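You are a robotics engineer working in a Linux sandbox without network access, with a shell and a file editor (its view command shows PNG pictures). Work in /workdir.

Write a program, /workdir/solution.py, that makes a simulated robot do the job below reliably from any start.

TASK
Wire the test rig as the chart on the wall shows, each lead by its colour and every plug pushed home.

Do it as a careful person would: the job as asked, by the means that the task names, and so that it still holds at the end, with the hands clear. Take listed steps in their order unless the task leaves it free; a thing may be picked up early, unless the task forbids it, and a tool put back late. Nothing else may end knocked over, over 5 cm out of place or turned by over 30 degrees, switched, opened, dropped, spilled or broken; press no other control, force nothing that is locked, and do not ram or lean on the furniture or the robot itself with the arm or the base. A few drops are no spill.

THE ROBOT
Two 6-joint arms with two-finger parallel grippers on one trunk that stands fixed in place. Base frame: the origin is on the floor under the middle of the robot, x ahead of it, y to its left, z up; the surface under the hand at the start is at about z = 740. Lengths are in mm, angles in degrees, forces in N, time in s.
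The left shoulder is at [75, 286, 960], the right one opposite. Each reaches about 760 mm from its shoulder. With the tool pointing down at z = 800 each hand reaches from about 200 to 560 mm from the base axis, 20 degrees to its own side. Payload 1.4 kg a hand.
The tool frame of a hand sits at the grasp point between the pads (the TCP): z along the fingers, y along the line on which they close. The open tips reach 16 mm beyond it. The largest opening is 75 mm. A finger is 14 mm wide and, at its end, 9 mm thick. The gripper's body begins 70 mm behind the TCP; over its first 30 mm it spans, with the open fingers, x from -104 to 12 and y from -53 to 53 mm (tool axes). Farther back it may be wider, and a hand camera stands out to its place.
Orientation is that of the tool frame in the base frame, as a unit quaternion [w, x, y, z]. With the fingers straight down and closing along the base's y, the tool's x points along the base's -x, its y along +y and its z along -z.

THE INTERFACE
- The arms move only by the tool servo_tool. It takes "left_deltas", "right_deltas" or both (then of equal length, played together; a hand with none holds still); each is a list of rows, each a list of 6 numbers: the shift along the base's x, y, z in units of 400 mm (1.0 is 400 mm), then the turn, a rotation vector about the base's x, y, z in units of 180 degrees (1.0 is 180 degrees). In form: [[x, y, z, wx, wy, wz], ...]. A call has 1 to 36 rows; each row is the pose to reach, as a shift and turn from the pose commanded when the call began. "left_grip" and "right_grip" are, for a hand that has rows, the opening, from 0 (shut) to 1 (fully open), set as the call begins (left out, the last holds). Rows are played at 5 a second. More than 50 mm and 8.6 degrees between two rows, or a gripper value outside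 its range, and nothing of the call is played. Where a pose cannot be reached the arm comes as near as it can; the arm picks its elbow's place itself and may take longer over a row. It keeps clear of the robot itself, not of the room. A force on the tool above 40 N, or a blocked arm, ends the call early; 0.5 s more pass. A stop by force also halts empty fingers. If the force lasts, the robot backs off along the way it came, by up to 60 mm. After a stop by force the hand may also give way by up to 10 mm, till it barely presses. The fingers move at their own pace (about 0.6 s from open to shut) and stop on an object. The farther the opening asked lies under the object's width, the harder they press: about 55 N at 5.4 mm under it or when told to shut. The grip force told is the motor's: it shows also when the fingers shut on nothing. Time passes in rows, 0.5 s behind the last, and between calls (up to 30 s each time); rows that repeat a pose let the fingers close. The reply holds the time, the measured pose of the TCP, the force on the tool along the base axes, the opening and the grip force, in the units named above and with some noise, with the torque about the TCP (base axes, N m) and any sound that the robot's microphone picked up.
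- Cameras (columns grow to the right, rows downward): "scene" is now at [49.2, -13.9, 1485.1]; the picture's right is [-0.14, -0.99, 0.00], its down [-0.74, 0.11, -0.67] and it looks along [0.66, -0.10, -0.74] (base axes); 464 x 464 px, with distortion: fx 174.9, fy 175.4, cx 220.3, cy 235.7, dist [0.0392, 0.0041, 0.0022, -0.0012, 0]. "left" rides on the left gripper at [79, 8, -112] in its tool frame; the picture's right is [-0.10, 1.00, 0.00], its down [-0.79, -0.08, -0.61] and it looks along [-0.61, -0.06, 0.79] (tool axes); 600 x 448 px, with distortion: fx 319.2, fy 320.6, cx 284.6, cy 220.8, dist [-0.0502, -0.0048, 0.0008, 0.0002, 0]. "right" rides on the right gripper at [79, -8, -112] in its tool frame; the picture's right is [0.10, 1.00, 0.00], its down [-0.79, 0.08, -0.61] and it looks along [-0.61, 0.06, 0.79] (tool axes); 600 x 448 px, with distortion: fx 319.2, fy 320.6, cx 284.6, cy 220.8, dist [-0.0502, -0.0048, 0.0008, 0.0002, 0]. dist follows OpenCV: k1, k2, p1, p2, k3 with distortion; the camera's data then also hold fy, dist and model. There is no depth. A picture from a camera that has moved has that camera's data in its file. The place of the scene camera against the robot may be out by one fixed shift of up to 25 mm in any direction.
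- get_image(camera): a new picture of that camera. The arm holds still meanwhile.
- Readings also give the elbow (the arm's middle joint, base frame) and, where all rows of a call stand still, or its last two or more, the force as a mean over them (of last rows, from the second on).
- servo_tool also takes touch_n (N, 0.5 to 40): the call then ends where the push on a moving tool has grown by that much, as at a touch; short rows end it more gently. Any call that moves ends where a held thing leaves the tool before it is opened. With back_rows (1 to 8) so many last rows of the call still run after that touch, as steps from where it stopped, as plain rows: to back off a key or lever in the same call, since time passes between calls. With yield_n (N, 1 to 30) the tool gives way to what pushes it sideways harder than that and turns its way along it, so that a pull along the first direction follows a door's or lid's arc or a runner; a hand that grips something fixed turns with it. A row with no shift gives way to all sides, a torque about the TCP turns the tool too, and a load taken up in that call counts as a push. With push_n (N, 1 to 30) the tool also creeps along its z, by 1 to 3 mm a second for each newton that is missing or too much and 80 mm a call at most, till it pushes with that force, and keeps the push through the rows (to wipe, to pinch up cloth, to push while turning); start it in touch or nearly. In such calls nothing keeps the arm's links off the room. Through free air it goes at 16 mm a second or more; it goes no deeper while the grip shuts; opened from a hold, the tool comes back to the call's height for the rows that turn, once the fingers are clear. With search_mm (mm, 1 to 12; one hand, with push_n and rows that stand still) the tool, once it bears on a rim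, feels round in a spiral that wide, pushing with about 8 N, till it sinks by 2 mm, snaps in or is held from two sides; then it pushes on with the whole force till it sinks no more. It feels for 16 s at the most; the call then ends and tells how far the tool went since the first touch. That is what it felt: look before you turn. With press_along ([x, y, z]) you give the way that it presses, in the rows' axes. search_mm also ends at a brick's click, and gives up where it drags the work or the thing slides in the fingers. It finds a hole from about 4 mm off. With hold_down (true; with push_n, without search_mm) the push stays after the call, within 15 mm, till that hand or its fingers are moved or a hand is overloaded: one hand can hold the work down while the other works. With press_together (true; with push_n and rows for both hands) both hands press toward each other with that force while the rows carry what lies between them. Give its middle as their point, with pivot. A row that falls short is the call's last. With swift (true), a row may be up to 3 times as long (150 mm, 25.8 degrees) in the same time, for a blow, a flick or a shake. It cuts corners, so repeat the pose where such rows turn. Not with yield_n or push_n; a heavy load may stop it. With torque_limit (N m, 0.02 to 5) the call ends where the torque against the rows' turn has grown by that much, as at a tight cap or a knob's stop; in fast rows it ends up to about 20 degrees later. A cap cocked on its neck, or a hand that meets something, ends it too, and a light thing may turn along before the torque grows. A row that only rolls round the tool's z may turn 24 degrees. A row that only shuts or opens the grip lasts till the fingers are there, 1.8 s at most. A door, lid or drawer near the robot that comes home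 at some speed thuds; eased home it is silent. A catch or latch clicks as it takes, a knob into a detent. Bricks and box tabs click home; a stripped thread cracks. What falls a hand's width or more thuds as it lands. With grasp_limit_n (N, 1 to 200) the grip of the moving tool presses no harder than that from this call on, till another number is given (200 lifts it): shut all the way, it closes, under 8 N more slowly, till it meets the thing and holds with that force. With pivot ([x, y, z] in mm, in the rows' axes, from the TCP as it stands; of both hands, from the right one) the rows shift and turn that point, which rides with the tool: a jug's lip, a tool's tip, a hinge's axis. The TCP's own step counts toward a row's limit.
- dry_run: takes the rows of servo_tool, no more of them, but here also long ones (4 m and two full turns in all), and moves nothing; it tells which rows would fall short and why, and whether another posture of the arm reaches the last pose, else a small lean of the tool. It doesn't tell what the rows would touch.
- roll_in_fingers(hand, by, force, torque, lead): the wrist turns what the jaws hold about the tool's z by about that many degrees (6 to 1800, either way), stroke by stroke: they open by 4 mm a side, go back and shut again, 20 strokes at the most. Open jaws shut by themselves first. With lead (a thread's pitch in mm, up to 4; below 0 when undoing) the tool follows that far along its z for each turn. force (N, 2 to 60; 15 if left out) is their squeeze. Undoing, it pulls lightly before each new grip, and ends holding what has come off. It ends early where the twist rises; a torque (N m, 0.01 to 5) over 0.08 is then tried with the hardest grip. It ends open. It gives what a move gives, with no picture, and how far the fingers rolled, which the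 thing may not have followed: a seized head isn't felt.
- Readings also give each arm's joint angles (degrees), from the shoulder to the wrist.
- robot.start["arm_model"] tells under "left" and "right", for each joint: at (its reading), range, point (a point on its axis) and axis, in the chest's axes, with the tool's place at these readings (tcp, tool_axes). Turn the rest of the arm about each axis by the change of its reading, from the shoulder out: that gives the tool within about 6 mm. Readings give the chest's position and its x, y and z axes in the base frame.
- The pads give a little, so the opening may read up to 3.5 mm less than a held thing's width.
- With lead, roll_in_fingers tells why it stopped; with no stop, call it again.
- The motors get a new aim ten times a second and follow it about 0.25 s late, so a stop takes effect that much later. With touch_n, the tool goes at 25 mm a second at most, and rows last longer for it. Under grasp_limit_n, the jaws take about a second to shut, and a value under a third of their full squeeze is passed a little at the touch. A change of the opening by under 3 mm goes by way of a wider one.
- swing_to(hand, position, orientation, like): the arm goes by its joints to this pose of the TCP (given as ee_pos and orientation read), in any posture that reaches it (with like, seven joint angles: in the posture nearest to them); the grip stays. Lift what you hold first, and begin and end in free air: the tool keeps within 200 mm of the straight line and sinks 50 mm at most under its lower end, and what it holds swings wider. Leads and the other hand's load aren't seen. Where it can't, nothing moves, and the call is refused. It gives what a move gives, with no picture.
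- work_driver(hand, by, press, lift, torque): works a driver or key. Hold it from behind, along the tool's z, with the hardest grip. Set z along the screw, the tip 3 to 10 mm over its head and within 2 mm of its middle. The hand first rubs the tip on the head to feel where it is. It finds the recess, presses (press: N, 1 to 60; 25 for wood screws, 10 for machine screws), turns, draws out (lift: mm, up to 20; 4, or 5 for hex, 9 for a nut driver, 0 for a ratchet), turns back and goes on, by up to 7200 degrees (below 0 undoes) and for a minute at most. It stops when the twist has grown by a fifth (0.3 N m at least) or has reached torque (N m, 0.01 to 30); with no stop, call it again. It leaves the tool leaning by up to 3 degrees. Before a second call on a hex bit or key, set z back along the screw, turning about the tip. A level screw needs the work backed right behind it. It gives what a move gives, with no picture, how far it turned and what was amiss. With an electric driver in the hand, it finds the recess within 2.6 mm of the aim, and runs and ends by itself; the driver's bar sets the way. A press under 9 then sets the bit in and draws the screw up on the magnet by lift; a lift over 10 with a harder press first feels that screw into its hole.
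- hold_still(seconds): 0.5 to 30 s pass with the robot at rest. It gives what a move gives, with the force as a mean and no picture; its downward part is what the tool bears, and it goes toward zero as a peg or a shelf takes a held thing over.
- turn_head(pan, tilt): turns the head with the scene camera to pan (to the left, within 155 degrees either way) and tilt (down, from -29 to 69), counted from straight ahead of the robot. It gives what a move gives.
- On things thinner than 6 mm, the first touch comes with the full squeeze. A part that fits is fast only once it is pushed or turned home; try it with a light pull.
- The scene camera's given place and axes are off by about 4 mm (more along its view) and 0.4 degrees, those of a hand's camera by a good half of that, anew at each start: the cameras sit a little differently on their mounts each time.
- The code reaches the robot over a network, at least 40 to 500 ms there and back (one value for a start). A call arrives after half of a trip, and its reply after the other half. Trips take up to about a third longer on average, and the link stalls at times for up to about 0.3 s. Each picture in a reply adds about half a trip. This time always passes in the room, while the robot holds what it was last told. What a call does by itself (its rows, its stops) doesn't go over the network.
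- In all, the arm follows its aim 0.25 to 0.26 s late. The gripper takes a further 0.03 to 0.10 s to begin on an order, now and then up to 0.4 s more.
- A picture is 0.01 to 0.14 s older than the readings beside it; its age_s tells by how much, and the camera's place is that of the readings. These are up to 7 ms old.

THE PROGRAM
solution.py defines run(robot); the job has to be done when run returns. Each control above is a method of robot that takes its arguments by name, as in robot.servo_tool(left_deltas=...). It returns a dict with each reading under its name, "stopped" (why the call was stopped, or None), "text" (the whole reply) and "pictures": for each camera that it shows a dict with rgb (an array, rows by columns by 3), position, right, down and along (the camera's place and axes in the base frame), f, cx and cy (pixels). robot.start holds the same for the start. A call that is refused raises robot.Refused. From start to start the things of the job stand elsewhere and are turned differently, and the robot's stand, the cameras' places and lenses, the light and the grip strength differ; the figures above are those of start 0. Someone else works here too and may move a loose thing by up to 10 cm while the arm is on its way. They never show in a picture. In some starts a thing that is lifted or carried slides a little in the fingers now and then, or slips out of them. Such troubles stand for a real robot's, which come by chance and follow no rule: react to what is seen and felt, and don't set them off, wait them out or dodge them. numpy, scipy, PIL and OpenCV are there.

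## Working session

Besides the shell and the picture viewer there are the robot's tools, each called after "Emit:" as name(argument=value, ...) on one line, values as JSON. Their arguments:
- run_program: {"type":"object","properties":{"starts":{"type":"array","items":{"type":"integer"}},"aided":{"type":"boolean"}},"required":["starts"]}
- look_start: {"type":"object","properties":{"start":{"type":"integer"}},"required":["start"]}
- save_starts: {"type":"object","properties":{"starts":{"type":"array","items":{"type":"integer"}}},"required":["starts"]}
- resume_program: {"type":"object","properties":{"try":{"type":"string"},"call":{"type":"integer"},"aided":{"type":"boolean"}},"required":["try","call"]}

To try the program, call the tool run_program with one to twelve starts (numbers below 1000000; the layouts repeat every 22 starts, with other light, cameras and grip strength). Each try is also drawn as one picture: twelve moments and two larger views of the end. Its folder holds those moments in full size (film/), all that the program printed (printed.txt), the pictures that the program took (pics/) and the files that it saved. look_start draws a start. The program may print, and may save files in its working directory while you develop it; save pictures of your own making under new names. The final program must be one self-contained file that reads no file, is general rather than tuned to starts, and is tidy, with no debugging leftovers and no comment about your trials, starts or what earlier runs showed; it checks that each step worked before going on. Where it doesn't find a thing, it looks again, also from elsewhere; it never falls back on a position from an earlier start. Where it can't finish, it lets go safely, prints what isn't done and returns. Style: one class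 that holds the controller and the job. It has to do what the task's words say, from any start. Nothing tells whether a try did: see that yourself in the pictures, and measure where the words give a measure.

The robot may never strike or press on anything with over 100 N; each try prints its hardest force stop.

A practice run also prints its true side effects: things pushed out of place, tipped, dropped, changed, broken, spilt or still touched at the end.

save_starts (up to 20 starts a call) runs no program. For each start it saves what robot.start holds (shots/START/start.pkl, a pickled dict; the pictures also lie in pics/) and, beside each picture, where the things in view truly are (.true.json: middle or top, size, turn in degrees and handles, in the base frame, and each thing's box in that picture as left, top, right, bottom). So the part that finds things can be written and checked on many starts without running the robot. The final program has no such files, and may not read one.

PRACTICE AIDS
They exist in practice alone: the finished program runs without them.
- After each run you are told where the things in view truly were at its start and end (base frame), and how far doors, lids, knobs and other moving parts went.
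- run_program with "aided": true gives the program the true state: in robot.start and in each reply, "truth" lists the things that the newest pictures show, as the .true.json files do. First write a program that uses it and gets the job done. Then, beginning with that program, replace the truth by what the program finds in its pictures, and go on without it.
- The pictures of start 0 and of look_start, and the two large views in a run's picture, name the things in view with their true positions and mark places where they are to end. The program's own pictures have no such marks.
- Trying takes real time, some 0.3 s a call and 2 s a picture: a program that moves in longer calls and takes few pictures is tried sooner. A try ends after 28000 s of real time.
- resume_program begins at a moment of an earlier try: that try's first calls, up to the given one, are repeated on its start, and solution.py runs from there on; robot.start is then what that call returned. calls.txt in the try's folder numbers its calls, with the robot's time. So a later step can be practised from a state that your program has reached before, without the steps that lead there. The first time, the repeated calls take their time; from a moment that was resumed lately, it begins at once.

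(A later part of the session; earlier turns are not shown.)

```bash
cd /workdir && sed -n 1,440p part2.py
```

```text
    def overlook(self, arm, point, yaw=0.0):
        """Look down on a point of the mat."""
        usual = np.clip((carry(inverse(self.base()), point)[0] - 330) / 10, -15, 15)
        leans = usual + np.array([0, 12, -12, 24])
        for yaw, lean, height in itertools.product((yaw, 0), leans, (290, 250, 340)):
            goal = tool_pose((0, 0, 0), yaw, lean)
            eye = carry(pose(point, (0, 0, yaw)), (-height * np.tan(np.radians(lean + 20)), 0, height))
            goal[:3, 3] = eye - goal[:3, :3] @ arm.mount[:3, 3]
            if self.has_room(arm, goal):
                self.travel(arm, goal, opening=0.0)
                self.mat_view = self.look(arm)
                self.track_rig(arm, self.mat_view)
                return self.mat_view
        return None

    def survey_points(self, side):
        nearest = carry(self.base(), (215, 0, 0))[0]
        return [np.array([x, y * side, REST_Z]) for x, y in
                ((-100, 110), (-100, 330), (max(-255, nearest), 330), (max(-255, nearest), 110))]

    @staticmethod
    def merge(plugs):
        """One entry for each plug that was seen more than once, best first."""
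        result = []
        for plug in sorted(plugs, key=lambda plug: -plug.score):
            if all(np.linalg.norm(plug.place[:3, 3] - other.place[:3, 3]) > 30 for other in result):
                result.append(plug)
        return result

    def survey(self, arm):
        """Note the plugs that lie on this arm's side of the mat."""
        for point in self.survey_points(SIDE[arm.hand]):
            view = self.overlook(arm, point)
            for colour, (device, _) in self.leads.items() if view else ():
                found = self.loose.get(colour, []) + self.spot_plugs(view, colour, device[2])
                self.loose[colour] = self.merge(found)[:2]

    @staticmethod
    def supposed(point):
        """A plug that should lie about here, but has not been seen there."""
        return SimpleNamespace(place=pose((*point[:2], REST_Z)), score=0.0, hemmed=0.0, beside=None)

    def find_plug(self, colour, socket):
        """Look for the loose plug that is meant for this socket, first where it was seen last.

        One that cannot be seen from anywhere is supposed to be hidden near there.
        """
        mate = self.mate(colour, socket)
        count = 1 if mate in self.plugged else 2
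        points = self.survey_points(1) + self.survey_points(-1)
        known = self.loose.get(colour, [])[:count]
        last = self.meant_for(known, colour, socket)
        expected = np.r_[last.place[:2, 3] if last else (-150, socket[1]), REST_Z]
        if mate in self.plugged:
            anchor = np.array([-40, mate[1], REST_Z])
            expected = anchor + (expected - anchor) * min(1.0, LEAD_REACH / np.linalg.norm(expected - anchor))
        points.sort(key=lambda point: np.linalg.norm(point - expected))
        found, yaw = [], (0, 35, -35)[self.failures[socket] % 3]
        for point in [expected] + points:
            view = self.overlook(self.arm_near(point[1], socket[1]), point, yaw)
            found = self.merge(found + (self.spot_plugs(view, colour, socket[2]) if view else []))[:count]
            sure = [plug for plug in found if plug.score > 0.75]
            self.note("seen", colour, f1(point[:2], 0), [(f1(p.place[:2, 3], 0), round(heading(p.place)), f1([p.score, p.hemmed], 2)) for p in found])  # dev
            near = [plug for plug in sure if np.linalg.norm(plug.place[:3, 3] - expected) < 120]
            if len(sure) == count:
                break
            if near and len(known) == count:
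                found = near[:1] + [plug for plug in known if plug is not last]
                break
        if len(found) < count:
            unseen = [plug.place[:3, 3] for plug in known] + [expected]
            unseen.sort(key=lambda point: -sum(np.linalg.norm(point - plug.place[:3, 3]) for plug in found))
            found.append(self.supposed(unseen[0]))
        self.loose[colour] = found
        return self.meant_for(found, colour, socket)

    def mate(self, colour, socket):
        """The other socket of a lead."""
        device, port = self.leads[colour]
        return port if socket == device else device

    def meant_for(self, plugs, colour, socket):
        """Of a lead's plugs the one on the side of this socket, if there is any."""
        side = socket[1] - self.mate(colour, socket)[1]
        return max(plugs, key=lambda plug: plug.place[1, 3] * side, default=None)

    def arm_near(self, y, side):
        """The arm on this side, unless y lies well over on the other."""
        return self.arms["left" if (y if abs(y) > 180 else side) > 0 else "right"]

    # ------------------------------------------------------------- the chart

    def read_chart(self, view):
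        """The two sockets of each colour. Empty unless the whole chart reads clearly."""

        def wall(points):
            points = CHART + np.insert(points, 0, 0.0, axis=-1)
            return self.ratios(self.sample(view.rgb, self.pixels(view, points)))

        grid = np.dstack(np.meshgrid(np.arange(-300.0, 300), np.arange(-200.0, 200)))
        tint = wall(grid)
        red = self.hue(tint - np.median(tint[100:300, 100:500], (0, 1)), "red") > 0.5
        _, _, sizes, spots = cv2.connectedComponentsWithStats(red.astype(np.uint8))
        spots = spots[(sizes[:, 2:4].max(1) < 18) & (sizes[:, 4] > 8)] + grid[0, 0]
        if len(spots) < 4:
            return {}
        pins = spots[np.linalg.norm(CHART_PINS[:, None] - spots, axis=2).argmin(1)]
        if np.ptp(pins - CHART_PINS, axis=0).max() > 30:
            return {}
        warp = cv2.getPerspectiveTransform(np.float32(CHART_PINS), np.float32(pins))
        patch = np.dstack(np.meshgrid(np.arange(-11.0, 12), np.arange(-3.0, 4)))

        def line_colour(point):
            across = wall(cv2.perspectiveTransform(patch + point, warp)).mean(0)
            across = (across - across[[0, 1, -2, -1]].mean(0))[6:-6]
            scores = {colour: self.hue(across, colour).sum() for colour in TINTS if colour != "white"}
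            colour = max(scores, key=scores.get)
            if scores[colour] > 1:
                return colour
            return "white" if np.ptp(across[:, 2]) > 0.1 else None

        ports, devices = ([line_colour(point) for point in row] for row in (CHART_PORTS, CHART_DEVICES))
        self.note("chart", ports, devices)  # dev
        if any(ports.count(colour) != 1 or devices.count(colour) != 1 for colour in TINTS):
            return {}
        leads = {colour: (DEVICES[devices.index(colour)], PORTS[ports.index(colour)]) for colour in TINTS}
        return leads if all(device[2] == port[2] for device, port in leads.values()) else {}

    def study_chart(self, arm):
        for position, lean in (((-230, 0, 300), 62), ((-250, 60 * SIDE[arm.hand], 300), 55),
                               ((-200, 0, 340), 52), ((-270, 0, 260), 68)):
            if not self.leads and self.has_room(arm, tool_pose(position, 0, lean)):
                self.travel(arm, tool_pose(position, 0, lean), opening=0.0)
                self.leads = self.read_chart(self.look(arm))

    # -------------------------------------------------------------- planning

    @staticmethod
    def hold(lean, yaw=0.0, along=-6.3):
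        """A hand's pose in the frame of a lying plug, with its fingertips just above the mat."""
        hand = tool_pose((0, 0, 0), yaw, lean)
        tips = carry(hand, FINGER_CORNERS)
        hand[:3, 3] = -carry(hand, FINGERTIP) + (along, 0, 0)
        hand[2, 3] = -4.5 - tips[:, 2].min()
        return hand

    @staticmethod
    def twist(hold):
        """The angle between the pads and the plug in this hold."""
        return np.degrees(np.arcsin(abs(hold[0, 1])))

    def opening_for(self, hold, kind):
        return KINDS[kind].width + 13 + 0.6 * max(self.twist(hold) - 10, 0)

    def can_take(self, arm, place, hold, kind, margin=7.0, gap=8.0):
        return all(self.has_room(arm, pose((0, 0, height)) @ place @ hold, margin, gap,
                                 self.opening_for(hold, kind), 50.0) for height in (0, 50))

    def arms_for(self, socket):
        return sorted(self.arms.values(), key=lambda arm: -SIDE[arm.hand] * socket[1])

    def can_insert(self, arm, socket, lean):
        goals = [self.home(socket, gap) @ self.hold(lean) for gap in (0, 45)]
        return all(self.posture(arm, goal, 7.0) is not None for goal in goals)

    def plan_insertion(self, place, socket):
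        """An arm and a hold for taking a lying plug straight into its socket, if there is one.

        The fingers flare, so the hand has to lean back to get a plug home.
        """
        for arm in self.arms_for(socket):
            for lean, yaw in ((45, 0), (45, 10), (45, -10), (40, 0), (40, 10), (40, -10)):
                hold = self.hold(lean, yaw)
                if self.can_take(arm, place, hold, socket[2]) and self.can_insert(arm, socket, lean):
                    return arm, hold
        return None

    def holds_from_above(self, place, socket):
        """Arms and holds for taking a plug from above, most natural first.

        Near the stand or the rig the hand has to be twisted against the plug. With
        each hold comes the one that results when the shutting jaws turn the plug.
        """
        options = sorted(itertools.product((15, 0, -12, 30, 45), (0, 12, -12, 24, -24, 35, -35), (0, 180),
                                           range(1 + (socket in PORTS))),
                         key=lambda o: abs(o[0] - 12) / 15 + abs(o[1]) / 6 + o[2] / 30 + 4 * o[3])
        for lean, yaw, flip, other in options:
            arm, hold = self.arms_for(socket)[other], self.hold(lean, yaw + flip, -2.0)
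            over_lead = flip and lean < 10 and abs(yaw) > 12
            if not over_lead and self.can_take(arm, place, hold, socket[2], gap=6.0):
                yield arm, hold, self.hold(lean, flip, -2.0)

    def resting_places(self, colour, socket, yaws=(40, 20, 60, 0)):
        """Poses in front of a socket in which a plug may be laid down, best first."""
        mate = self.mate(colour, socket)
        side = np.sign(socket[1] - mate[1])
        options = []
        for x, shift, yaw in itertools.product((-90, -120, -150, -185, -220), (-90, -60, -30, 0, 30), yaws):
            place = pose((x, socket[1] + side * shift, REST_Z), (0, 0, side * yaw))
            slack = LEAD_REACH - np.linalg.norm(place[:2, 3] - (-40, mate[1]))
            if mate not in self.plugged or slack > 30:
                cost = abs(x + 115) / 100 + abs(shift + 10) / 100 + abs(yaw - 40) / 50
                options.append((cost + 40 * self.crowding(self.mat_view, colour, place, -40, 32, 28), place))
        return [place for _, place in sorted(options, key=lambda option: option[0])]

    def plan_turn(self, start, colour, socket):
        """How to bring a plug to where it can be taken for plugging in: arm, hold, new place and next hold.

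        There is no next hold if the hand has to let go of the plug there. None if the plug is out of reach.
        """
        holds = list(itertools.islice(self.holds_from_above(start, socket), 10))
        holds = holds[self.failures[socket] % 4:] or holds
        if not holds:
            return None
        self.overlook(self.arms_for(socket)[0], np.array([-150, socket[1], REST_Z]))
        final, places = self.hold(45), self.resting_places(colour, socket)
        for place, (arm, hold, aligned) in itertools.product(places[:50], holds[:4]):
            if aligned[1, 1] > 0 and self.can_insert(arm, socket, 45) and all(
                    self.can_take(arm, place, either, socket[2], 10.0, 14.0) for either in (final, aligned)):
                return arm, hold, place, final
        places = self.resting_places(colour, socket, (40, 70, 100, 130, 0, -40, -90))
        for place, (arm, hold, aligned) in itertools.product(places, holds[:6]):
            if self.can_take(arm, place, aligned, socket[2], 9.0) and any(
                    self.can_take(self.arms_for(socket)[0], place, self.hold(lean), socket[2], 12.0, 25.0)
                    for lean in (15, 0)):
                return arm, hold, place, None
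        return None

    def lead_grips(self, view, colour, socket, end):
        """Poses on a lead near this end, along it and with bare mat for the fingers, best first."""
        own, others = self.likeness(view, colour), self.clutter(view, colour)
        steps = np.arange(-240.0, 240, 4)
        grid = np.dstack(np.meshgrid(end[0] + steps, end[1] + steps, LEAD_Z))
        points = grid[self.sample(own, self.pixels(view, grid)) > 0.7]
        mate = self.mate(colour, socket)
        hanging = (mate in self.plugged) & (np.linalg.norm(points[:, :2] - (-40, mate[1]), axis=1) < 110)
        on_mat = (points[:, 0] < -30) & (np.abs(points[:, 1]) < 500)
        points = points[(np.linalg.norm(points - end, axis=1) > 45) & ~hanging & on_mat][:600]
        if len(points) == 0:
            return []
        spans = np.linalg.norm(points - end, axis=1)
        tried = sum(ramp(np.linalg.norm(points - poor, axis=1), 35, 5) for poor in self.poor_grips)
        patch = np.dstack(np.meshgrid(np.arange(-10.0, 23, 2), np.arange(-20.0, 21, 2), 0.0))
        between, options = np.abs(patch[..., 1]) < LEAD_OPENING / 2 - 3, []
        for yaw in range(-120, 121, 10):
            pixels = self.pixels(view, points[:, None] + carry(pose(turn=(0, 0, yaw)), patch).reshape(-1, 3))
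            lead, rest, free = (self.sample(layer, pixels).reshape(-1, *between.shape)
                                for layer in (own, others, view.free))
            through = (lead * between).max(1)[:, :11].mean(1)
            blocked = (rest + lead * ~between + 0.05 * (1 - free)).mean((1, 2))
            costs = spans / 100 + 60 * blocked + 3 * (1 - through) + abs(yaw) / 200 + 2 * tried
            usable = np.nonzero((through > 0.6) & (blocked < 0.04))[0]
            options += [(costs[i], pose(points[i], (0, 0, yaw))) for i in usable]
        return [place for _, place in sorted(options, key=lambda option: option[0])]

    def plan_tug(self, view, colour, socket, end):
        """An arm, a grip on a lead and a hold for it, and the shifts that draw this end into the open."""
        mate = self.mate(colour, socket)
        for place in self.lead_grips(view, colour, socket, end)[:250]:
            span = np.linalg.norm(place[:2, 3] - end[:2])
            away = (place[:3, 3] - end) * (1, 1, 0) / span
            goals = [np.array([x, end[1] + 70 * away[1], REST_Z]) for x in (-90, -120, -150, -180, -210)
                     if self.base()[0, 3] + STAND[0] + 85 < x and np.hypot(x - end[0], 70 * away[1]) > 50]
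            if mate in self.plugged:      # the rest of the lead has to stay slack
                rest = place[:2, 3] - (-40, mate[1])
                most = (LEAD_REACH - span + np.linalg.norm(rest)) / 2
                goals = [goal for goal in goals if np.linalg.norm(rest + (goal - end)[:2]) < most]
            goals.sort(key=lambda goal: abs(goal[0] + 130) / 300 + 40 * self.crowding(
                view, colour, pose(goal, (0, 0, heading(place))), -40, 40, 30))
            for arm, lean in itertools.product(self.arms_for((None, place[1, 3])), (10, -12, 30)):
                hold = pose((0, 0, 0.5)) @ self.hold(lean, 0, 0)
                if not all(self.has_room(arm, pose((0, 0, z)) @ place @ hold, 7.0, 4.0, LEAD_OPENING, 50.0)
                           for z in (0, 30)):
                    continue
                for goal in goals:
                    shift = (goal - end) * (1, 1, 0)
                    shifts = [25 * away + (0, 0, 12), shift - 40 * away + (0, 0, 35), shift + (0, 0, 4)]
                    room = [self.has_room(arm, pose(step) @ place @ hold, 5.0, 2.0, 10.0) for step in shifts]
                    if all(room[1:]):
                        return arm, place, hold, list(itertools.compress(shifts, room))
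        return None

    # -------------------------------------------------------------- handling

    @staticmethod
    def between_jaws(place):
        """The nearest pose (tool's frame) that shut jaws allow a plug."""
        flipped = place[1, 1] < 0
        pitch = np.degrees(np.arctan2(-place[2, 0], place[0, 0]))
        return pose(place[:3, 3] * (1, 0, 1), (0, pitch, 0)) @ pose(turn=(180 * flipped, 0, 0))

    def reach_for(self, arm, place, hold, height):
        """The hand's pose this high above a plug, turned a little if it has to be."""
        for yaw in (0, 4, -4, 8, -8):
            goal = pose((0, 0, height)) @ place @ pose(turn=(0, 0, yaw)) @ hold
            if self.posture(arm, goal) is not None:
                return goal
        raise Trouble("the plug is out of reach")

    def locate(self, view, plug, colour, kind):
        """Find a lying plug again in a hand's picture from near by. None if it is not made out."""
        point, yaws = np.r_[plug.place[:2, 3], REST_Z], heading(plug.place) + np.arange(-24, 25, 6)
        found = self.lying_plug(view, self.likeness(view, colour), kind, point, yaws, 7.0)
        self.note("  hover", found and (f1(found.place[:3, 3]), round(heading(found.place)), f1([found.score, found.share], 2)))  # dev
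        return found

    def close_in(self, arm, hold, plug, colour, kind):
        """Look how the fingertips miss their place around a plug. Gives the plug as now seen, and that miss.

        A lead may hang in the way of the camera; then the plug is taken to have stayed put.
        """
        found = self.follow_plug(self.look(arm), colour, kind, plug)
        plug = found or plug
        miss = carry(inverse(plug.place) @ self.tool(arm), FINGERTIP) - carry(hold, FINGERTIP)
        self.note("  at", f1(plug.place[:3, 3]), round(heading(plug.place)), found and round(found.share, 2), "miss", f1(miss))  # dev
        return plug, miss

    def pick_up(self, arm, hold, plug, colour, kind):
        """Close in on a lying plug under the eye of the hand's camera, and grip it."""
        others = [other for other in self.loose[colour] if other is not plug]
        self.travel(arm, self.reach_for(arm, plug.place, hold, 50), opening=self.opening_for(hold, kind))
        view = self.look(arm)
        self.track_rig(arm, view)
        found = self.locate(view, plug, colour, kind)
        if found is None and self.cover(view, colour, kind, plug.place) < 0.3:
            raise Trouble("the %s plug is not where it was seen" % colour)
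        plug, bias = found or plug, np.zeros(3)
        for height, tolerance in ((14, 0), (0, 1.0), (12, 0), (0, 1.15), (12, 0), (0, 1.5)):
            self.go(arm, self.reach_for(arm, plug.place, pose(bias) @ hold, height), speed=60.0)
            plug, miss = self.close_in(arm, hold, plug, colour, kind)
            if self.around(miss, kind, tolerance):
                break
            if height == 0:
                bias -= 0.7 * np.clip(miss, -6, 6)
        else:
            raise Trouble("the fingers did not get around the %s plug" % colour)
        self.shut_on(arm, plug.place, colour, kind, crooked=self.twist(hold) > 15)
        self.loose[colour] = others
        clear = plug.place @ pose((-30, 0, 4)) @ inverse(plug.place) @ self.tool(arm)
        if self.has_room(arm, clear, gap=8.0):      # out from under any lead that lies on the tip
            self.go(arm, clear, speed=80.0)

    @staticmethod
    def around(miss, kind, tolerance):
        """Whether fingertips with this miss will grip a plug. A round one escapes if they are too high."""
        escapes = KINDS[kind].round and miss[2] > 3.5
        return np.all(np.abs(miss) < tolerance * np.array([3.0, 4.5, 3.5])) and not escapes

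    def shut_on(self, arm, place, colour, kind, crooked=False):
        """Shut the fingers on a plug with this pose. A crooked grip may hold it by its corners."""
        self.grip(arm, 0.0, 6)
        self.note("  width", arm.opening, self.reply[arm.hand + "_finger_force"])  # dev
        if not 2 * HALF_HEIGHT - 4.0 < arm.opening < (34.0 if crooked else KINDS[kind].width + 0.5):
            raise Trouble("the fingers did not shut on the %s plug alone" % colour)
        arm.held = SimpleNamespace(colour=colour, kind=kind, on_edge=arm.opening < KINDS[kind].width - 4.0,
                                   place=self.between_jaws(inverse(self.tool(arm)) @ place))

    def let_go(self, arm):
        arm.held = None
        self.grip(arm, min(max(arm.opening, 11.0) + 12.5, FULL_OPENING), 4)

    @staticmethod
    def has_plug(arm):
        return arm.opening > KINDS[arm.held.kind].width - 6

    def check_grip(self, arm):
        if not self.has_plug(arm):
            raise Trouble("the %s plug slipped out" % arm.held.colour)

    def measure_held(self, arm, view, other):
        """Find how the plug sits between the fingers; it may have slid.

        Its edges are those that stay put in two views with different backgrounds.
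        """
        held, view.twins, fits = arm.held, [other.soft], []
        doubt = np.diag(np.array([1.0, 0.02, 1.5, 0.02, 3.0, 0.02]) ** 2)
        for z, pitch in itertools.product((0, -2.5, 2.5, -5, 5), (0, -7, 7, -14, 14, -21, 21)):
            place = inverse(arm.mount) @ held.place @ pose((0, 0, z), (0, pitch, 0))
            fit = self.fit(view, place, lambda p: self.plug_edges(view, held.kind, p), place,
                           doubt, (4, 3, 2), 0.7)
            slide = difference(inverse(held.place) @ arm.mount @ fit.place, np.eye(4))
            fit.score = (self.support(view, fit.place, self.plug_edges(view, held.kind, fit.place))
                         * (1 - 0.035 * np.linalg.norm(slide / np.repeat([1, 3], 3))))
            fit.slide = slide  # dev
            fits.append(fit)
        best = max(fits, key=lambda fit: fit.score)
        self.note("  held", round(best.share, 2), round(best.score), f1(best.slide[[0, 2, 4]]))  # dev
        if best.share > 0.35:
            held.place = arm.mount @ best.place
        return best.share > 0.35

    def set_down(self, arm, goal):
        self.travel(arm, pose((0, 0, 20)) @ goal)
        self.go(arm, pose((0, 0, 1)) @ goal, speed=50.0)

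    def lay_down(self, arm, place):
        """Put the held plug on the mat with this pose, and take the hand up."""
        colour = arm.held.colour
        self.set_down(arm, place @ inverse(arm.held.place))
        self.let_go(arm)
        self.loose[colour] = [self.supposed(place[:3, 3])] + self.loose[colour]
        self.back_off(arm, (0, 0, 35))

    def tip_over(self, arm, place, socket, side):
        """Tilt a plug that was taken on its edge and let it slide out flat, where the hand has room for that.

        A twisted lead stands it up again unless it is tipped to the right side.
        """
        colour, hand = arm.held.colour, inverse(arm.held.place)
        spots = self.resting_places(colour, socket, (40, 20, 0, -20, 60))
        for sign, spot in itertools.product((side, -side), spots):
            tilted = spot @ pose(turn=(58 * sign, 0, 0)) @ hand
            tilted[2, 3] += MAT_Z + 3 - self.hand_at(tilted, 16.0)[2].min()
            if all(self.has_room(arm, pose((0, 0, z)) @ tilted, 6.0, 20.0) for z in (0, 20)):
                self.note("  tip over", f1(spot[:2, 3], 0), round(heading(spot)), sign)  # dev
                self.set_down(arm, tilted)
                arm.held, self.loose[colour] = None, [self.supposed(spot[:3, 3])] + self.loose[colour]
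                self.grip(arm, 16.0, 4)
                self.back_off(arm, spot[:3, :3] @ (0, -24 * sign, 6), 40.0)
                return
        self.lay_down(arm, place)

    def regrip(self, arm, place, hold):
        """Set the held plug down and lean the hand into a new hold.

        The loosened fingers keep the plug nearly straight. One that its lead has
        turned is squeezed ahead when they shut, so it is gripped farther ahead.
        """
        colour, kind, others = arm.held.colour, arm.held.kind, self.loose[arm.held.colour]
        self.set_down(arm, place @ inverse(arm.held.place))
        self.check_grip(arm)
        point, yaw = (self.tool(arm) @ arm.held.place)[:3, 3], heading(place)
        plug = SimpleNamespace(place=pose((*point[:2], REST_Z), (0, 0, yaw)), doubt=4 * np.eye(6))
        arm.held, self.loose[colour] = None, [self.supposed(point)] + others
        self.grip(arm, KINDS[kind].width + 6, 4)
        plug = self.locate(self.look(arm), plug, colour, kind) or plug
        ahead = pose((0.012 * KINDS[kind].width * self.twist(inverse(place) @ plug.place), 0, 0))
        goals = [pose(plug.place[:3, 3], (0, 0, yaw)) @ ahead @ hold]
        for tolerance in (1.0, 1.15, 1.3, 1.6):
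```

```bash
cd /workdir && sed -n 440,870p part2.py; cat dev.py main_dev.py
```

```text
        for tolerance in (1.0, 1.15, 1.3, 1.6):
            try:
                self.go(arm, *goals, speed=80.0)
            except Trouble as trouble:      # a plug that turns in the fingers can pass for one that is lost
                print("While leaning the hand:", trouble)
                continue
            plug, miss = self.close_in(arm, ahead @ hold, plug, colour, kind)
            if self.around(miss, kind, tolerance):
                self.shut_on(arm, plug.place, colour, kind)
                arm.held.place, self.loose[colour] = arm.held.place @ ahead, others
                return
            goal = pose(plug.place[:3, :3] @ np.clip(-0.8 * miss, -6, 6)) @ goals[-1]
            goals = [pose((0, 0, 6)) @ goal, goal]
        raise Trouble("the fingers did not get around the %s plug again" % colour)

    def tug(self, plug, colour, socket):
        """Draw a hidden, hemmed in or badly lying plug into the open by its lead, if there is a way."""
        end = np.r_[plug.place[:2, 3], REST_Z]
        inward = np.sign(self.mate(colour, socket)[1] - socket[1])
        looks = [(end + (0, 60 * inward, 0), 0), (np.array([-125, end[1] + 50 * inward, REST_Z]), 15 * inward)]
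        for point, yaw in looks[::-1] if self.failures[socket] > 3 else looks:
            view = self.overlook(self.arm_near(end[1], socket[1]), point, yaw)
            plan = view and self.plan_tug(view, colour, socket, end)
            if plan:
                break
        self.note("tug", colour, f1(end[:2], 0), plan and (plan[0].hand, f1(plan[1][:2, 3], 0), round(heading(plan[1])), round(lean_of(plan[2])), f1(plan[3], 0)))  # dev
        if not plan:
            return False
        arm, place, hold, shifts = plan
        self.travel(arm, pose((0, 0, 30)) @ place @ hold, opening=LEAD_OPENING)
        view = self.look(arm)
        across = np.dstack(np.meshgrid(np.arange(-4.0, 5), np.arange(-14.0, 15), 0.0))
        seen = self.sample(self.likeness(view, colour), self.pixels(view, carry(place, across)))
        hidden = seen.sum() <= 15      # by the stand
        aside = 0.0 if hidden else np.average(across[..., 1], weights=seen)
        goal = place @ pose((0, aside, 0)) @ hold
        self.go(arm, goal, speed=50.0)
        self.grip(arm, 0.0, 6)
        self.note("  lead", round(seen.sum()), f1(difference(goal, place @ hold)[:3]), f1(difference(self.tool(arm), goal)[:3]), "width", arm.opening)  # dev
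        if not 0.6 < arm.opening < 4.5:
            self.poor_grips.append(place[:3, 3])
            raise Trouble("the fingers did not shut on the %s lead alone" % colour)
        self.go(arm, *[pose(shift) @ goal for shift in shifts], speed=100.0)
        self.note("  drawn", arm.opening)  # dev
        self.let_go(arm)
        self.back_off(arm, (0, 0, 35))
        plug.place = pose(shifts[-1]) @ plug.place
        return True

    # ----------------------------------------------------------- plugging in

    def tip(self, arm, socket):
        """Where the held plug's tip is, counted from the mouth of a socket."""
        place = self.tool(arm) @ arm.held.place
        return carry(place, (HALF_LENGTH + KINDS[socket[2]].tip, 0, 0)) - (0, socket[1], 0)

    def aim(self, arm, socket, depth, side=0.0, height=0.0):
        """The hand's pose that puts the held plug's tip here, counted from the mouth of a socket."""
        place = pose((depth, side, height)) @ self.home(socket, KINDS[socket[2]].tip)
        return place @ inverse(arm.held.place)

    def push(self, arm, socket, shift, forces):
        """Shift the hand as it is turned now, while it pushes the held plug toward a socket."""
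        self.press(arm, pose(shift) @ self.tool(arm), np.array([0, socket[1], 0]), 10.0, forces)
        self.note("  push", max(forces), f1(self.tip(arm, socket)), self.truth(arm.held.colour, socket))  # dev

    def line_up(self, arm, socket, side):
        """Measure the socket and the held plug, and set its tip lightly on the face just above the socket."""
        self.go(arm, self.aim(arm, socket, -28, 2 * SIDE[arm.hand], -7), speed=60.0)
        far = self.look(arm)
        if not (self.track_rig(arm, far, socket=socket) or self.track_rig(arm, far, (14, 9, 6, 4, 2, 2))):
            raise Trouble("the rig was lost from view")
        self.note("  rig", round(far.rig.share, 2), round(far.rig.matched), f1(far.start[1:3]), f1(far.rig.change))  # dev
        self.check_grip(arm)
        ready = (-5, side, 3)
        self.go(arm, self.aim(arm, socket, *ready), speed=50.0)
        near = self.look(arm)
        self.track_rig(arm, near, (3, 2, 2))
        self.note("  rig", round(near.rig.share, 2), round(near.rig.matched), f1(near.rig.change))  # dev
        if not (self.measure_held(arm, near, far) and 32 < lean_of(self.aim(arm, socket, 0)) < 64):
            raise Trouble("the %s plug does not sit right in the fingers" % arm.held.colour)
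        if np.any(np.abs(self.tip(arm, socket) - ready) > (3.0, 3.5, 3.0)):
            self.note("  again", f1(self.tip(arm, socket)))  # dev
            self.go(arm, self.aim(arm, socket, -14, side, 1), self.aim(arm, socket, *ready), speed=50.0)
            self.track_rig(arm, self.look(arm), (3, 2, 2))
        self.note("  before", f1(self.tip(arm, socket)))  # dev
        if np.linalg.norm(self.tip(arm, socket) - ready) > 12:
            raise Trouble("something holds the %s plug back" % arm.held.colour)
        self.trim(arm, socket, side, 1.0)
        depth, _, height = self.tip(arm, socket)
        self.push(arm, socket, (1 - depth, 0, 4.5 - height), (0.0, 0.0))
        self.trim(arm, socket, side, 0.4)
        self.note("  trimmed", f1(self.tip(arm, socket)), self.truth(arm.held.colour, socket))  # dev

    def trim(self, arm, socket, side, tolerance):
        """Take the tip sideways by the wrist's yaw joint alone, which moves most finely."""
        for _ in range(4):
            miss = side - self.tip(arm, socket)[1]
            if abs(miss) < tolerance:
                return
            turn = miss / self.levers(arm, np.array([0, socket[1], 0]))[1, WRIST_YAW]
            slack = np.sign(turn) * (arm.leads[int(turn > 0)] - (arm.aim - arm.link))
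            aim = arm.aim.copy()
            aim[WRIST_YAW] += turn + np.sign(turn) * max(slack[WRIST_YAW], 0.0)
            self.play(arm, np.linspace(arm.aim, aim, 5)[1:])

    def poke(self, arm, socket):
        """Press the tip on the face and advance. Gives how deep it is in the socket, None if it missed.

        As the soft wrist gives way to the advance, the tip slides down across the socket.
        """
        self.push(arm, socket, (0, 0, 0), (0.0, 3.5))
        touch, _, height = self.tip(arm, socket)
        caught = touch + CAUGHT - ramp(touch, 1.0, 2.0)      # a late touch may already be a little way inside
        for advance, level in ((max(11 - touch, 8), -1), (5, -3), (5, -4)):
            self.push(arm, socket, (advance, 0, level - height), (3.5, 3.5))
            depth, _, height = self.tip(arm, socket)
            if self.snapped or depth > caught or height < -2.0:
                break
        if height < -3.0 and not self.snapped:      # a hand that has sunk this low would cock the plug
            self.push(arm, socket, (0, 0, 0.5 - height), (3.5, 3.5))
            depth = self.tip(arm, socket)[0]
        return depth - min(touch, 1.0) if self.snapped or depth > caught else None

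    def push_home(self, arm, socket, depth):
        """Push a held plug that is this deep in a socket all the way in, and let go of it.

        False, with the plug still in the hand, if it neither snaps nor goes that far.
        One that slips out of the fingers may be stuck in the socket.
        """
        length, mouth = KINDS[socket[2]].tip, self.tip(arm, socket) - (depth, 0, 0)
        for force in (17.0, 24.0):
            forces = (3.5, *np.linspace(7.0, force, 4), force + 0.5, *np.linspace(force, 3.5, 4))
            try:
                self.push(arm, socket, (max(length + 2 - depth, 2.0), 0, 0), forces)
            except Trouble as trouble:
                print("While pushing:", trouble)
            depth, *aside = self.tip(arm, socket) - mouth
            missed = depth < 4.0 or np.linalg.norm(aside) > 4.5
            if self.snapped or missed or not self.has_plug(arm):
                break
        self.push(arm, socket, (0, 0, 0), (3.5, 0.0))
        if self.has_plug(arm) and not self.snapped and (missed or depth < length - 3.0):
            return False
        self.leave_plugged(arm, socket)
        return True

    def insert(self, arm, socket):
        """Bring the held plug to its socket and push it home."""
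        self.travel(arm, self.aim(arm, socket, -34, 3 * SIDE[arm.hand], -3))
        for side in (0.0, 0.0, 1.0, -1.0, 2.0, -2.0):
            self.check_grip(arm)
            self.snapped = False
            self.line_up(arm, socket, side)
            early = -self.tip(arm, socket)[0]
            if early > 3.5:      # the plug has touched too soon, so it sits farther ahead in the fingers
                arm.held.place = arm.held.place @ pose((early, 0, 0))
                continue
            depth = self.poke(arm, socket)
            if depth is not None and self.push_home(arm, socket, depth):
                return
        raise Trouble("the %s plug did not go into %s" % (arm.held.colour, socket[0]))

    def gap(self, view, socket):
        """How far the plug in a socket stands out from home. None if no plug is made out."""
        doubt = np.diag(np.array([3.0, 1.0, 1.0, 1.0, 1.5, 1.5]) ** 2)
        view.soft, fits = self.ratios(view.rgb) * np.float32([1.0, 1.0, 0.6]), []
        for gap in (0, 2, 4, 7, 10):
            place = inverse(view.camera) @ self.home(socket, gap)
            fits.append(self.fit(view, place, lambda p: self.plug_edges(view, socket[2], p), place,
                                 doubt, (6, 5, 4, 3), 0.7))
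        best = max(fits, key=lambda fit: fit.share)
        place = view.camera @ best.place
        cover = self.cover(view, self.plugged[socket], socket[2], place)
        self.note("  gap", socket[0], [(round(float(-HALF_LENGTH - (view.camera @ f.place)[0, 3]), 1), round(float(f.share), 2)) for f in fits], "cover", round(cover, 2), "rig", round(view.rig.share, 2), self.truth(self.plugged[socket], socket))  # dev
        self.last_gap = best.share, cover, place  # dev
        return -HALF_LENGTH - place[0, 3] if best.share > 0.4 and cover > 0.25 else None

    def side_views(self, socket):
        """Arms and poses for looking along the rig's face at a socket, best first."""
        for yaw, arm in itertools.product((80, 65, 45, 20), self.arms_for(socket)):
            for lean, side in itertools.product((0, 15, 28), (1, -1)):
                goal = tool_pose((-48, socket[1] + 12 * side, 60), yaw * side, lean)
                if self.has_room(arm, goal, 6.0):
                    yield arm, goal

    def inspect(self, socket):
        """Look at the plug in a socket, from more than one place if need be. Gives its gap."""
        for arm, goal in itertools.islice(self.side_views(socket), 3):
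            try:
                self.travel(arm, goal, opening=0.0)
                view = self.look(arm)
                gap = self.gap(view, socket) if self.track_rig(arm, view, sideways=True) else None
            except FAULTS as trouble:
                print("While looking at %s: %s" % (socket[0], trouble))
                continue
            self.note("  inspect", socket[0], f1(difference(goal, tool_pose((0, 0, 0)))[3:], 0), round(view.rig.share, 2), round(view.rig.matched), f1(view.rig.change))  # dev
            if gap is not None:
                return gap
        return None

    def take_plugged(self, socket, gap):
        """Take hold of a plug that is in its socket but not home. Gives the arm."""
        place, hold = self.home(socket, gap), self.hold(48)
        arm = max(self.arms_for(socket), key=lambda arm: self.posture(arm, place @ hold) is not None)
        self.travel(arm, pose((-10, 0, 28)) @ place @ hold, opening=self.opening_for(hold, socket[2]))
        self.track_rig(arm, self.look(arm))
        self.go(arm, place @ hold, speed=40.0)
        self.snapped = False
        try:
            self.shut_on(arm, place, self.plugged[socket], socket[2])
        finally:
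            if arm.opening < 6:
                del self.plugged[socket]
        return arm

    def push_again(self, socket, gap):
        arm = self.take_plugged(socket, gap)
        self.push(arm, socket, (0, 0, 0), (0.0, 3.5))
        if not self.push_home(arm, socket, KINDS[socket[2]].tip - gap):
            self.leave_plugged(arm, socket)

    def pull_out(self, socket, gap):
        """Draw a plug that will not go home out again, clear of any lead that it may have pinched."""
        arm = self.take_plugged(socket, gap)
        self.push(arm, socket, (-22, 0, 0), (0.0, -4.0, -2.0, 0.0))
        if self.tip(arm, socket)[0] > 0:
            self.leave_plugged(arm, socket)
        else:
            del self.plugged[socket]
            self.back_off(arm, (-65, 0, -12), 60.0)

    def leave_plugged(self, arm, socket):
        self.plugged[socket] = arm.held.colour
        if self.snapped:
            self.latched.add(socket)
        self.let_go(arm)
        self.back_off(arm, (-12, 0, 32), 80.0)

    # --------------------------------------------------------------- the job

    def fetch(self, colour, socket):
        """Get the plug for a socket into a hand, ready for plugging in. Gives that arm.

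        A plug that lies badly, or has given trouble where it lies, is first brought elsewhere.
        """
        tries, kind = self.failures[socket], socket[2]
        for step in range(6):
            if self.popped:
                raise Trouble("another plug was heard to come out")
            plug = self.find_plug(colour, socket)
            tangled = step < 2 and tries % 4 < 2 and plug.hemmed * (1 + tries) > HEMMED
            if (tangled or plug.score == 0 or (step, tries % 4) == (0, 3)) and self.tug(plug, colour, socket):
                continue
            if plug.score == 0:
                raise Trouble("no loose %s plug was found" % colour)
            direct = (step, tries % 4) != (0, 2) and self.plan_insertion(plug.place, socket)
            plan = (*direct, plug.place, None) if direct else self.plan_turn(plug.place, colour, socket)
            if not plan:
                if self.tug(plug, colour, socket):
                    continue
                raise Trouble("the %s plug is out of reach" % colour)
            arm, hold, place, final = plan
            self.note("taking", colour, arm.hand, f1(difference(hold, tool_pose((0, 0, 0)))[3:], 0), "" if direct else ("to", f1(place[:2, 3], 0), round(heading(place)), final is not None))  # dev
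            self.pick_up(arm, hold, plug, colour, kind)
            if final is not None and not arm.held.on_edge:
                self.regrip(arm, place, final)
            if arm.held.on_edge:
                self.tip_over(arm, place, socket, (-1) ** step)
            elif direct or final is not None:
                return arm
            else:
                self.lay_down(arm, place)
        raise Trouble("the %s plug does not come to lie well" % colour)

    def connect(self, colour, socket):
        """Get a plug of this colour home in this socket: it has to be heard to snap and seen to sit close."""
        gap, tries = None, self.failures[socket]
        if socket in self.plugged or tries % 3 == 2:
            self.plugged[socket] = colour
            gap = self.inspect(socket)
        if gap is None:
            self.plugged.pop(socket, None)
            self.latched.discard(socket)
            self.insert(self.fetch(colour, socket), socket)
            gap = self.inspect(socket)
        if gap is not None and (gap > HOME_GAP or socket not in self.latched):
            self.push_again(socket, gap)
            gap = self.inspect(socket)
        if socket in self.latched:
            home = gap is None or gap < MOST_GAP
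        else:
            home = gap is not None and gap < HOME_GAP and tries > 2
        if not home:
            if gap is not None and tries % 2:
                self.pull_out(socket, gap)
            raise Trouble("the plug is not home")
        self.seated[socket] = max(HOME_GAP, (gap or 0.0) + 0.6)

    def put_away(self, arm, socket):
        """Lay the held plug on a free part of the mat, or else right where it is.

        One that has slid goes down tip first, so that the hand's camera stays off the mat.
        """
        now = self.tool(arm) @ arm.held.place
        if now[0, 3] > -50:
            self.back_off(arm, (-25, 0, 0), 40.0)
        pitch = max(lean_of(inverse(arm.held.place)) - 46, 0.0)
        dipped = pose((0, 0, 0.4 * pitch), (0, pitch, 0))
        places = self.resting_places(arm.held.colour, socket)[:40] if socket else []
        hand = dipped @ inverse(arm.held.place)
        free = (place for place in places if self.has_room(arm, place @ hand, 8.0, 12.0))
        here = pose((min(now[0, 3], -90), now[1, 3], REST_Z), (0, 0, heading(now)))
        self.lay_down(arm, next(free, here) @ dipped)

    def recover(self, socket=None):
        """Lay down what the working hand holds, and take the hand up."""
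        arm = self.busy
        try:
            if arm and arm.held and arm.opening > 6:
                self.put_away(arm, socket)
        except FAULTS as trouble:
            print("While laying a plug down:", trouble)
        try:
            if arm:
                if arm.held or arm.opening < 30:
                    self.let_go(arm)
                self.back_off(arm, (0, 0, np.clip(20 - self.tool(arm)[2, 3], 0, 50)))
        except FAULTS as trouble:
            print("While taking the hand up:", trouble)

    def get_arm_ready(self, arm):
        """Measure a hand's camera against its fingers, and then the arm against the rig."""
        side = SIDE[arm.hand]
        for x, y, z, lean in ((-200, 170, 150, 0), (-180, 260, 120, 10), (-150, 100, 120, 10)):
            self.travel(arm, tool_pose((x, y * side, z), 0, lean), opening=FULL_OPENING)
            if self.calibrate_mount(arm, self.look(arm)):
                break
        for x, y, z, lean in ((-150, 40, 150, 40), (-120, 20, 110, 40),
                              (-170, 70, 170, 45), (-110, 0, 90, 35)):
            self.travel(arm, tool_pose((x, y * side, z), 0, lean), opening=0.0)
            if self.find_rig_from_hand(arm, self.look(arm)):
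                return
        raise Trouble("the %s hand's camera did not find the hub" % arm.hand)

    def get_ready(self):
        for arm in self.arms.values():
            self.park(arm)
        self.find_rig_from_head()
        for arm in (self.arms["right"], self.arms["left"]):
            self.get_arm_ready(arm)
            self.study_chart(arm)
            self.survey(arm)
        if not self.leads:
            raise Trouble("the chart could not be read")
        self.note("base", f1(self.state[:4]), {c: [(f1(p.place[:2, 3], 0), round(heading(p.place)), f1([p.score, p.hemmed], 2), p.beside) for p in l] for c, l in self.loose.items()})  # dev

    def unfinished(self):
        return [(colour, socket) for colour, sockets in self.leads.items()
                for socket in sockets if socket not in self.seated]

    def rank(self, colour, socket):
        """Sorts the plugs into the order of the work.

        What has failed twice waits. The rest goes side by side and lead by lead: upper leads
        before those that they lie on, and so that no lead comes to hang over loose plugs.
        Of a lead's plugs the one that lies nearer to the rig or to the stand goes first.
        """
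        device, port = self.leads[colour]
        low, high = sorted((device[1], port[1]))
        others = [plug.place[:2, 3] for other in self.loose if other != colour for plug in self.loose[other]]
        below = sum(ramp(x, -170, -30) ** 2 for x, y in others if low - 25 < y < high + 25)
        own = self.loose.get(colour, [])
        plug = self.meant_for(own, colour, socket)
        x = plug.place[0, 3] if plug else -150.0
        cramped = max(x + 70, self.base()[0, 3] + STAND[0] + 60 - x, 0.0)
        unwired = {other for other, _ in self.unfinished()}
        covered = any(plug.hemmed > 1.6 * HEMMED and plug.beside in unwired for plug in own)
        return (self.failures[socket] // 2, -np.sign(device[1]), not {device, port} & set(self.seated),
                covered, round(below, 1), -np.mean([plug.place[0, 3] for plug in own] or [-400]),
                -cramped, socket is port)

    def wire(self):
        """Connect plug after plug. What fails is tried again later."""
        while True:
            due = [job for job in self.unfinished() if self.failures[job[1]] < MOST_TRIES]
            if not due:
                return
            colour, socket = min(due, key=lambda job: self.rank(*job))
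            self.mark(colour, socket)  # dev
            try:
                self.connect(colour, socket)
            except FAULTS as trouble:
                print("%s plug for %s: %s" % (colour, socket[0], trouble))
                self.failures[socket] += 1
                self.recover(socket)
            if self.popped:
                self.check_all()

    def check_all(self):
        """Look at all plugs once more, since a later lead may have tugged at an earlier one."""
        wary, self.popped = self.popped, False
        for socket in sorted(self.seated, key=lambda socket: socket[1]):
            gap = self.inspect(socket)
            if wary if gap is None else gap > self.seated[socket]:
                del self.seated[socket]

    def run(self):
        try:
            self.get_ready()
            self.wire()
            for _ in range(3):
                seated = len(self.seated)
                self.check_all()
                if len(self.seated) == seated and not self.popped:
                    break
                self.wire()
        except (*FAULTS, self.robot.Refused) as trouble:
            print("Stopped:", trouble)
            self.recover()
        try:
            if self.busy:
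                self.park(self.busy)
        except FAULTS as trouble:
            print("While parking:", trouble)
        for colour, socket in self.unfinished():
            print("Not done: the %s plug is not home in %s" % (colour, socket[0]))
        if not self.leads:
            print("Not done: no lead is wired")
        elif not self.unfinished():
            print("All plugs are home.")


# ---- dev harness
import pickle as _pk, time as _time, traceback as _tb
class Rec:
    def __init__(s,robot): s._r=robot; s.start=robot.start; s.Refused=robot.Refused; s.log=[]; s.n=0; s.pics=0; s.last={}; s.keep('start',{},robot.start)
    def keep(s,n,k,r):
        r=dict(r); r['pictures']={c:dict(p,rgb=cv2.imencode('.png',np.ascontiguousarray(p['rgb']))[1].tobytes()) for c,p in r.get('pictures',{}).items()}
        s.log.append((n,k,r))
    def __getattr__(s,n):
        f=getattr(s._r,n)
        def g(**k):
            r=f(**k); s.n+=1; s.pics+=n=='get_image'; s.keep(n,k,r); s.last=r
            if n=='servo_tool' and 'short' in r['text']: _print('   !!',[l for l in r['text'].split('\n') if 'short' in l],file=_LOG)
            return r
        return g
    def save(s):
        for i in range(0,len(s.log),150): _pk.dump(s.log[i:i+150],open(f'rec{i//150:02d}.pkl','wb'))
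def f1(v,n=1): return '['+' '.join(f'{x:.{n}f}' for x in np.ravel(v))+']'
_LOG=None; _print=print
def _note(self,*a): _print(f'{getattr(self.robot,"n",0):4d}/{getattr(self.robot,"pics",0)-1:3d}',*a,file=_LOG,flush=True)
def print(*a,**k):
    if _LOG: _print('##',*a,file=_LOG,flush=True)
    _print(*a,**k)
def _truth(self,colour,socket):
    T=[t for t in getattr(self.robot,'last',{}).get('truth',[]) if t['name']==colour+' plug']
    if not T: return ''
    t=min(T,key=lambda t:np.linalg.norm(carry(self.base(),t['centre'])-(-13,socket[1],0)))
    return 'T'+f1(t['centre'],0)+f" {t['yaw']} {t['tilt']}"
def _snap(self):
    return _pk.dumps({k:v for k,v in self.__dict__.items() if k not in('robot','reply','rig_edges','hand_points','snaps','mat_view')})
def _mark(self,colour,socket):
    self.note('=====',colour,socket[0],'clock',self.reply['clock'],'real',round(_time.time()-_T0))
    global _MARKS; _MARKS-=1
    if _MARKS<0: raise Trouble('dev limit')
_look=RigWiring.look
def _look2(self,arm):
    if hasattr(self.robot,'keep'): self.__dict__.setdefault('snaps',[]).append((self.robot.pics,_snap(self)))
    return _look(self,arm)
RigWiring.note=_note; RigWiring.truth=_truth; RigWiring.mark=_mark; RigWiring.look=_look2
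def upgrade(w): pass
_T0=_time.time(); _MARKS=26
def run(robot):
    global _LOG; _LOG=open('log.txt','w')
    globals()['MOST_TRIES']=6
    rec=Rec(robot); w=RigWiring(rec)
    try: w.run()
    except Exception: _tb.print_exc(); print(_tb.format_exc())
    finally: rec.save(); _pk.dump(w.__dict__.get('snaps'),open('snaps.pkl','wb')); print('clock',w.reply['clock'],'calls',rec.n,'pics',rec.pics,'real',round(_time.time()-_T0))
```

```bash
cd /workdir && cat t85.py t87.py s1.py; grep -n -E "^ *(29[0-9]|30[0-9]|31[0-9]|32[0-9])/" runs/041_start142/log.txt | head -40
```

```text
from off import *
run,a,b=sys.argv[1:4]; L=record(run)
known=('clock','left_','right_','chest','head','pictures')
for i in range(int(a),int(b)+1):
    n,k,r=L[i]
    if n=='get_image': continue
    h=[x for x in ('left','right') if x+'_deltas' in k or k.get('hand')==x][0]
    extra=[l for l in r['text'].split('\n') if not l.startswith(known) and l.strip()]
    print(i,n,h,len(k.get(h+'_deltas',[])),r['clock'],r[h+'_ee_pos'],r[h+'_ft_force'],r[h+'_joint angles'],r['stopped'],extra)
from off import *
import glob,os
allv=[]
for run in sorted(os.listdir('runs')):
    if not (run[:3] in('032','033','034','035','041')): continue
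    S=pickle.load(open(f'runs/{run}/snaps.pkl','rb')); ev=[]
    for k,s in S:
        d=pickle.loads(s); a=d['busy']
        if a is None or a.adrift: continue
        e=a.aim-a.q; allv.append(np.abs(e))
        if np.abs(e).max()>2.0: ev.append(f'{k}:{np.abs(e).max():.1f}j{np.abs(e).argmax()}')
    if ev: print(run,' '.join(ev[:24]))
A=np.array(allv); print(len(A)); print(np.percentile(A,[50,90,99],axis=0)); print([(t,(A.max(1)>t).mean().round(4)) for t in (1.5,2,2.5,3)])
# one line for each attempt at a socket
import sys,re
for run in sys.argv[1:]:
    out=[]
    for l in open(f'runs/{run}/log.txt'):
        if '=====' in l: p=l.split(); k=re.search(r'/ *(\d+)',l)[1]; out.append(f"{k}:{l.split('=====')[1].split()[1][:4]} ")
        elif not out: continue
        elif 'taking' in l and "'to'" in l: out[-1]+='T'
        elif ' tug ' in l: out[-1]+='G'
        elif 'trimmed' in l: out[-1]+='p'
        elif 'heard' in l: out[-1]+={'snap':'!','pop':'<POP>','thud':'<THUD>'}.get(l.split()[-1],'<%s>'%l.split('heard')[1].strip())
        elif 'push 17.5' in l: out[-1]+='h'
        elif 'push 24.5' in l: out[-1]+='H'
        elif l.startswith('##') and 'clock' not in l and 'Not done' not in l: out[-1]+=' {'+re.sub(r'.*?: ','',l.strip(),count=1)[:45].replace('the ','')+'}'
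    print(run,' | '.join(out))
192: 291/ 84 seen purple [-86 -63] [('[-93 -93]', 73, '[1.17 0.00]')]
193: 291/ 84 taking purple right [0 -45 0] 
194: 293/ 85   hover ('[-94.0 -93.2 -35.8]', 69, '[0.68 0.46]')
195: 295/ 86   at [-93.9 -91.7 -35.0] 71 0.63 miss [0.4 -2.1 13.3]
196: 297/ 87   at [-94.8 -91.2 -34.6] 70 0.62 miss [3.9 -7.7 2.7]
197: 299/ 88   at [-96.6 -89.6 -35.5] 71 0.86 miss [-2.7 1.3 10.4]
198: 301/ 89   at [-99.2 -88.3 -35.3] 72 0.72 miss [0.4 -3.0 0.9]
199: 302/ 89   width 11.7 50.0
200: 306/ 90   rig 0.88 580 [0.0 0.0] [1.1 0.8 -0.6 0.1 0.0 0.2]
201: 308/ 91   rig 0.85 546 [0.4 0.0 -0.3 0.1 0.0 -0.0]
202: 308/ 91   held 0.41 24 [0.1 0.5 -0.3]
203: 308/ 91   again [11.4 -2.6 14.4]
204: 310/ 92   before [11.9 -3.6 13.5]
206: 317/ 92 ===== purple SOUND clock 737.3 real 712
207: 320/ 93 seen purple [-120 -90] [('[-94 -80]', 66, '[1.09 0.00]')]
208: 320/ 93 taking purple right [0 -45 0] 
209: 322/ 94   hover ('[-93.7 -79.7 -36.2]', 67, '[1.03 0.78]')
210: 324/ 95   at [-92.4 -77.9 -36.4] 67 0.86 miss [9.2 -19.7 24.5]
211: 326/ 96   at [-92.5 -77.3 -36.1] 67 0.88 miss [10.7 -21.1 14.4]
212: 328/ 97   at [-91.6 -77.1 -35.9] 67 0.91 miss [7.0 -15.0 19.8]
```

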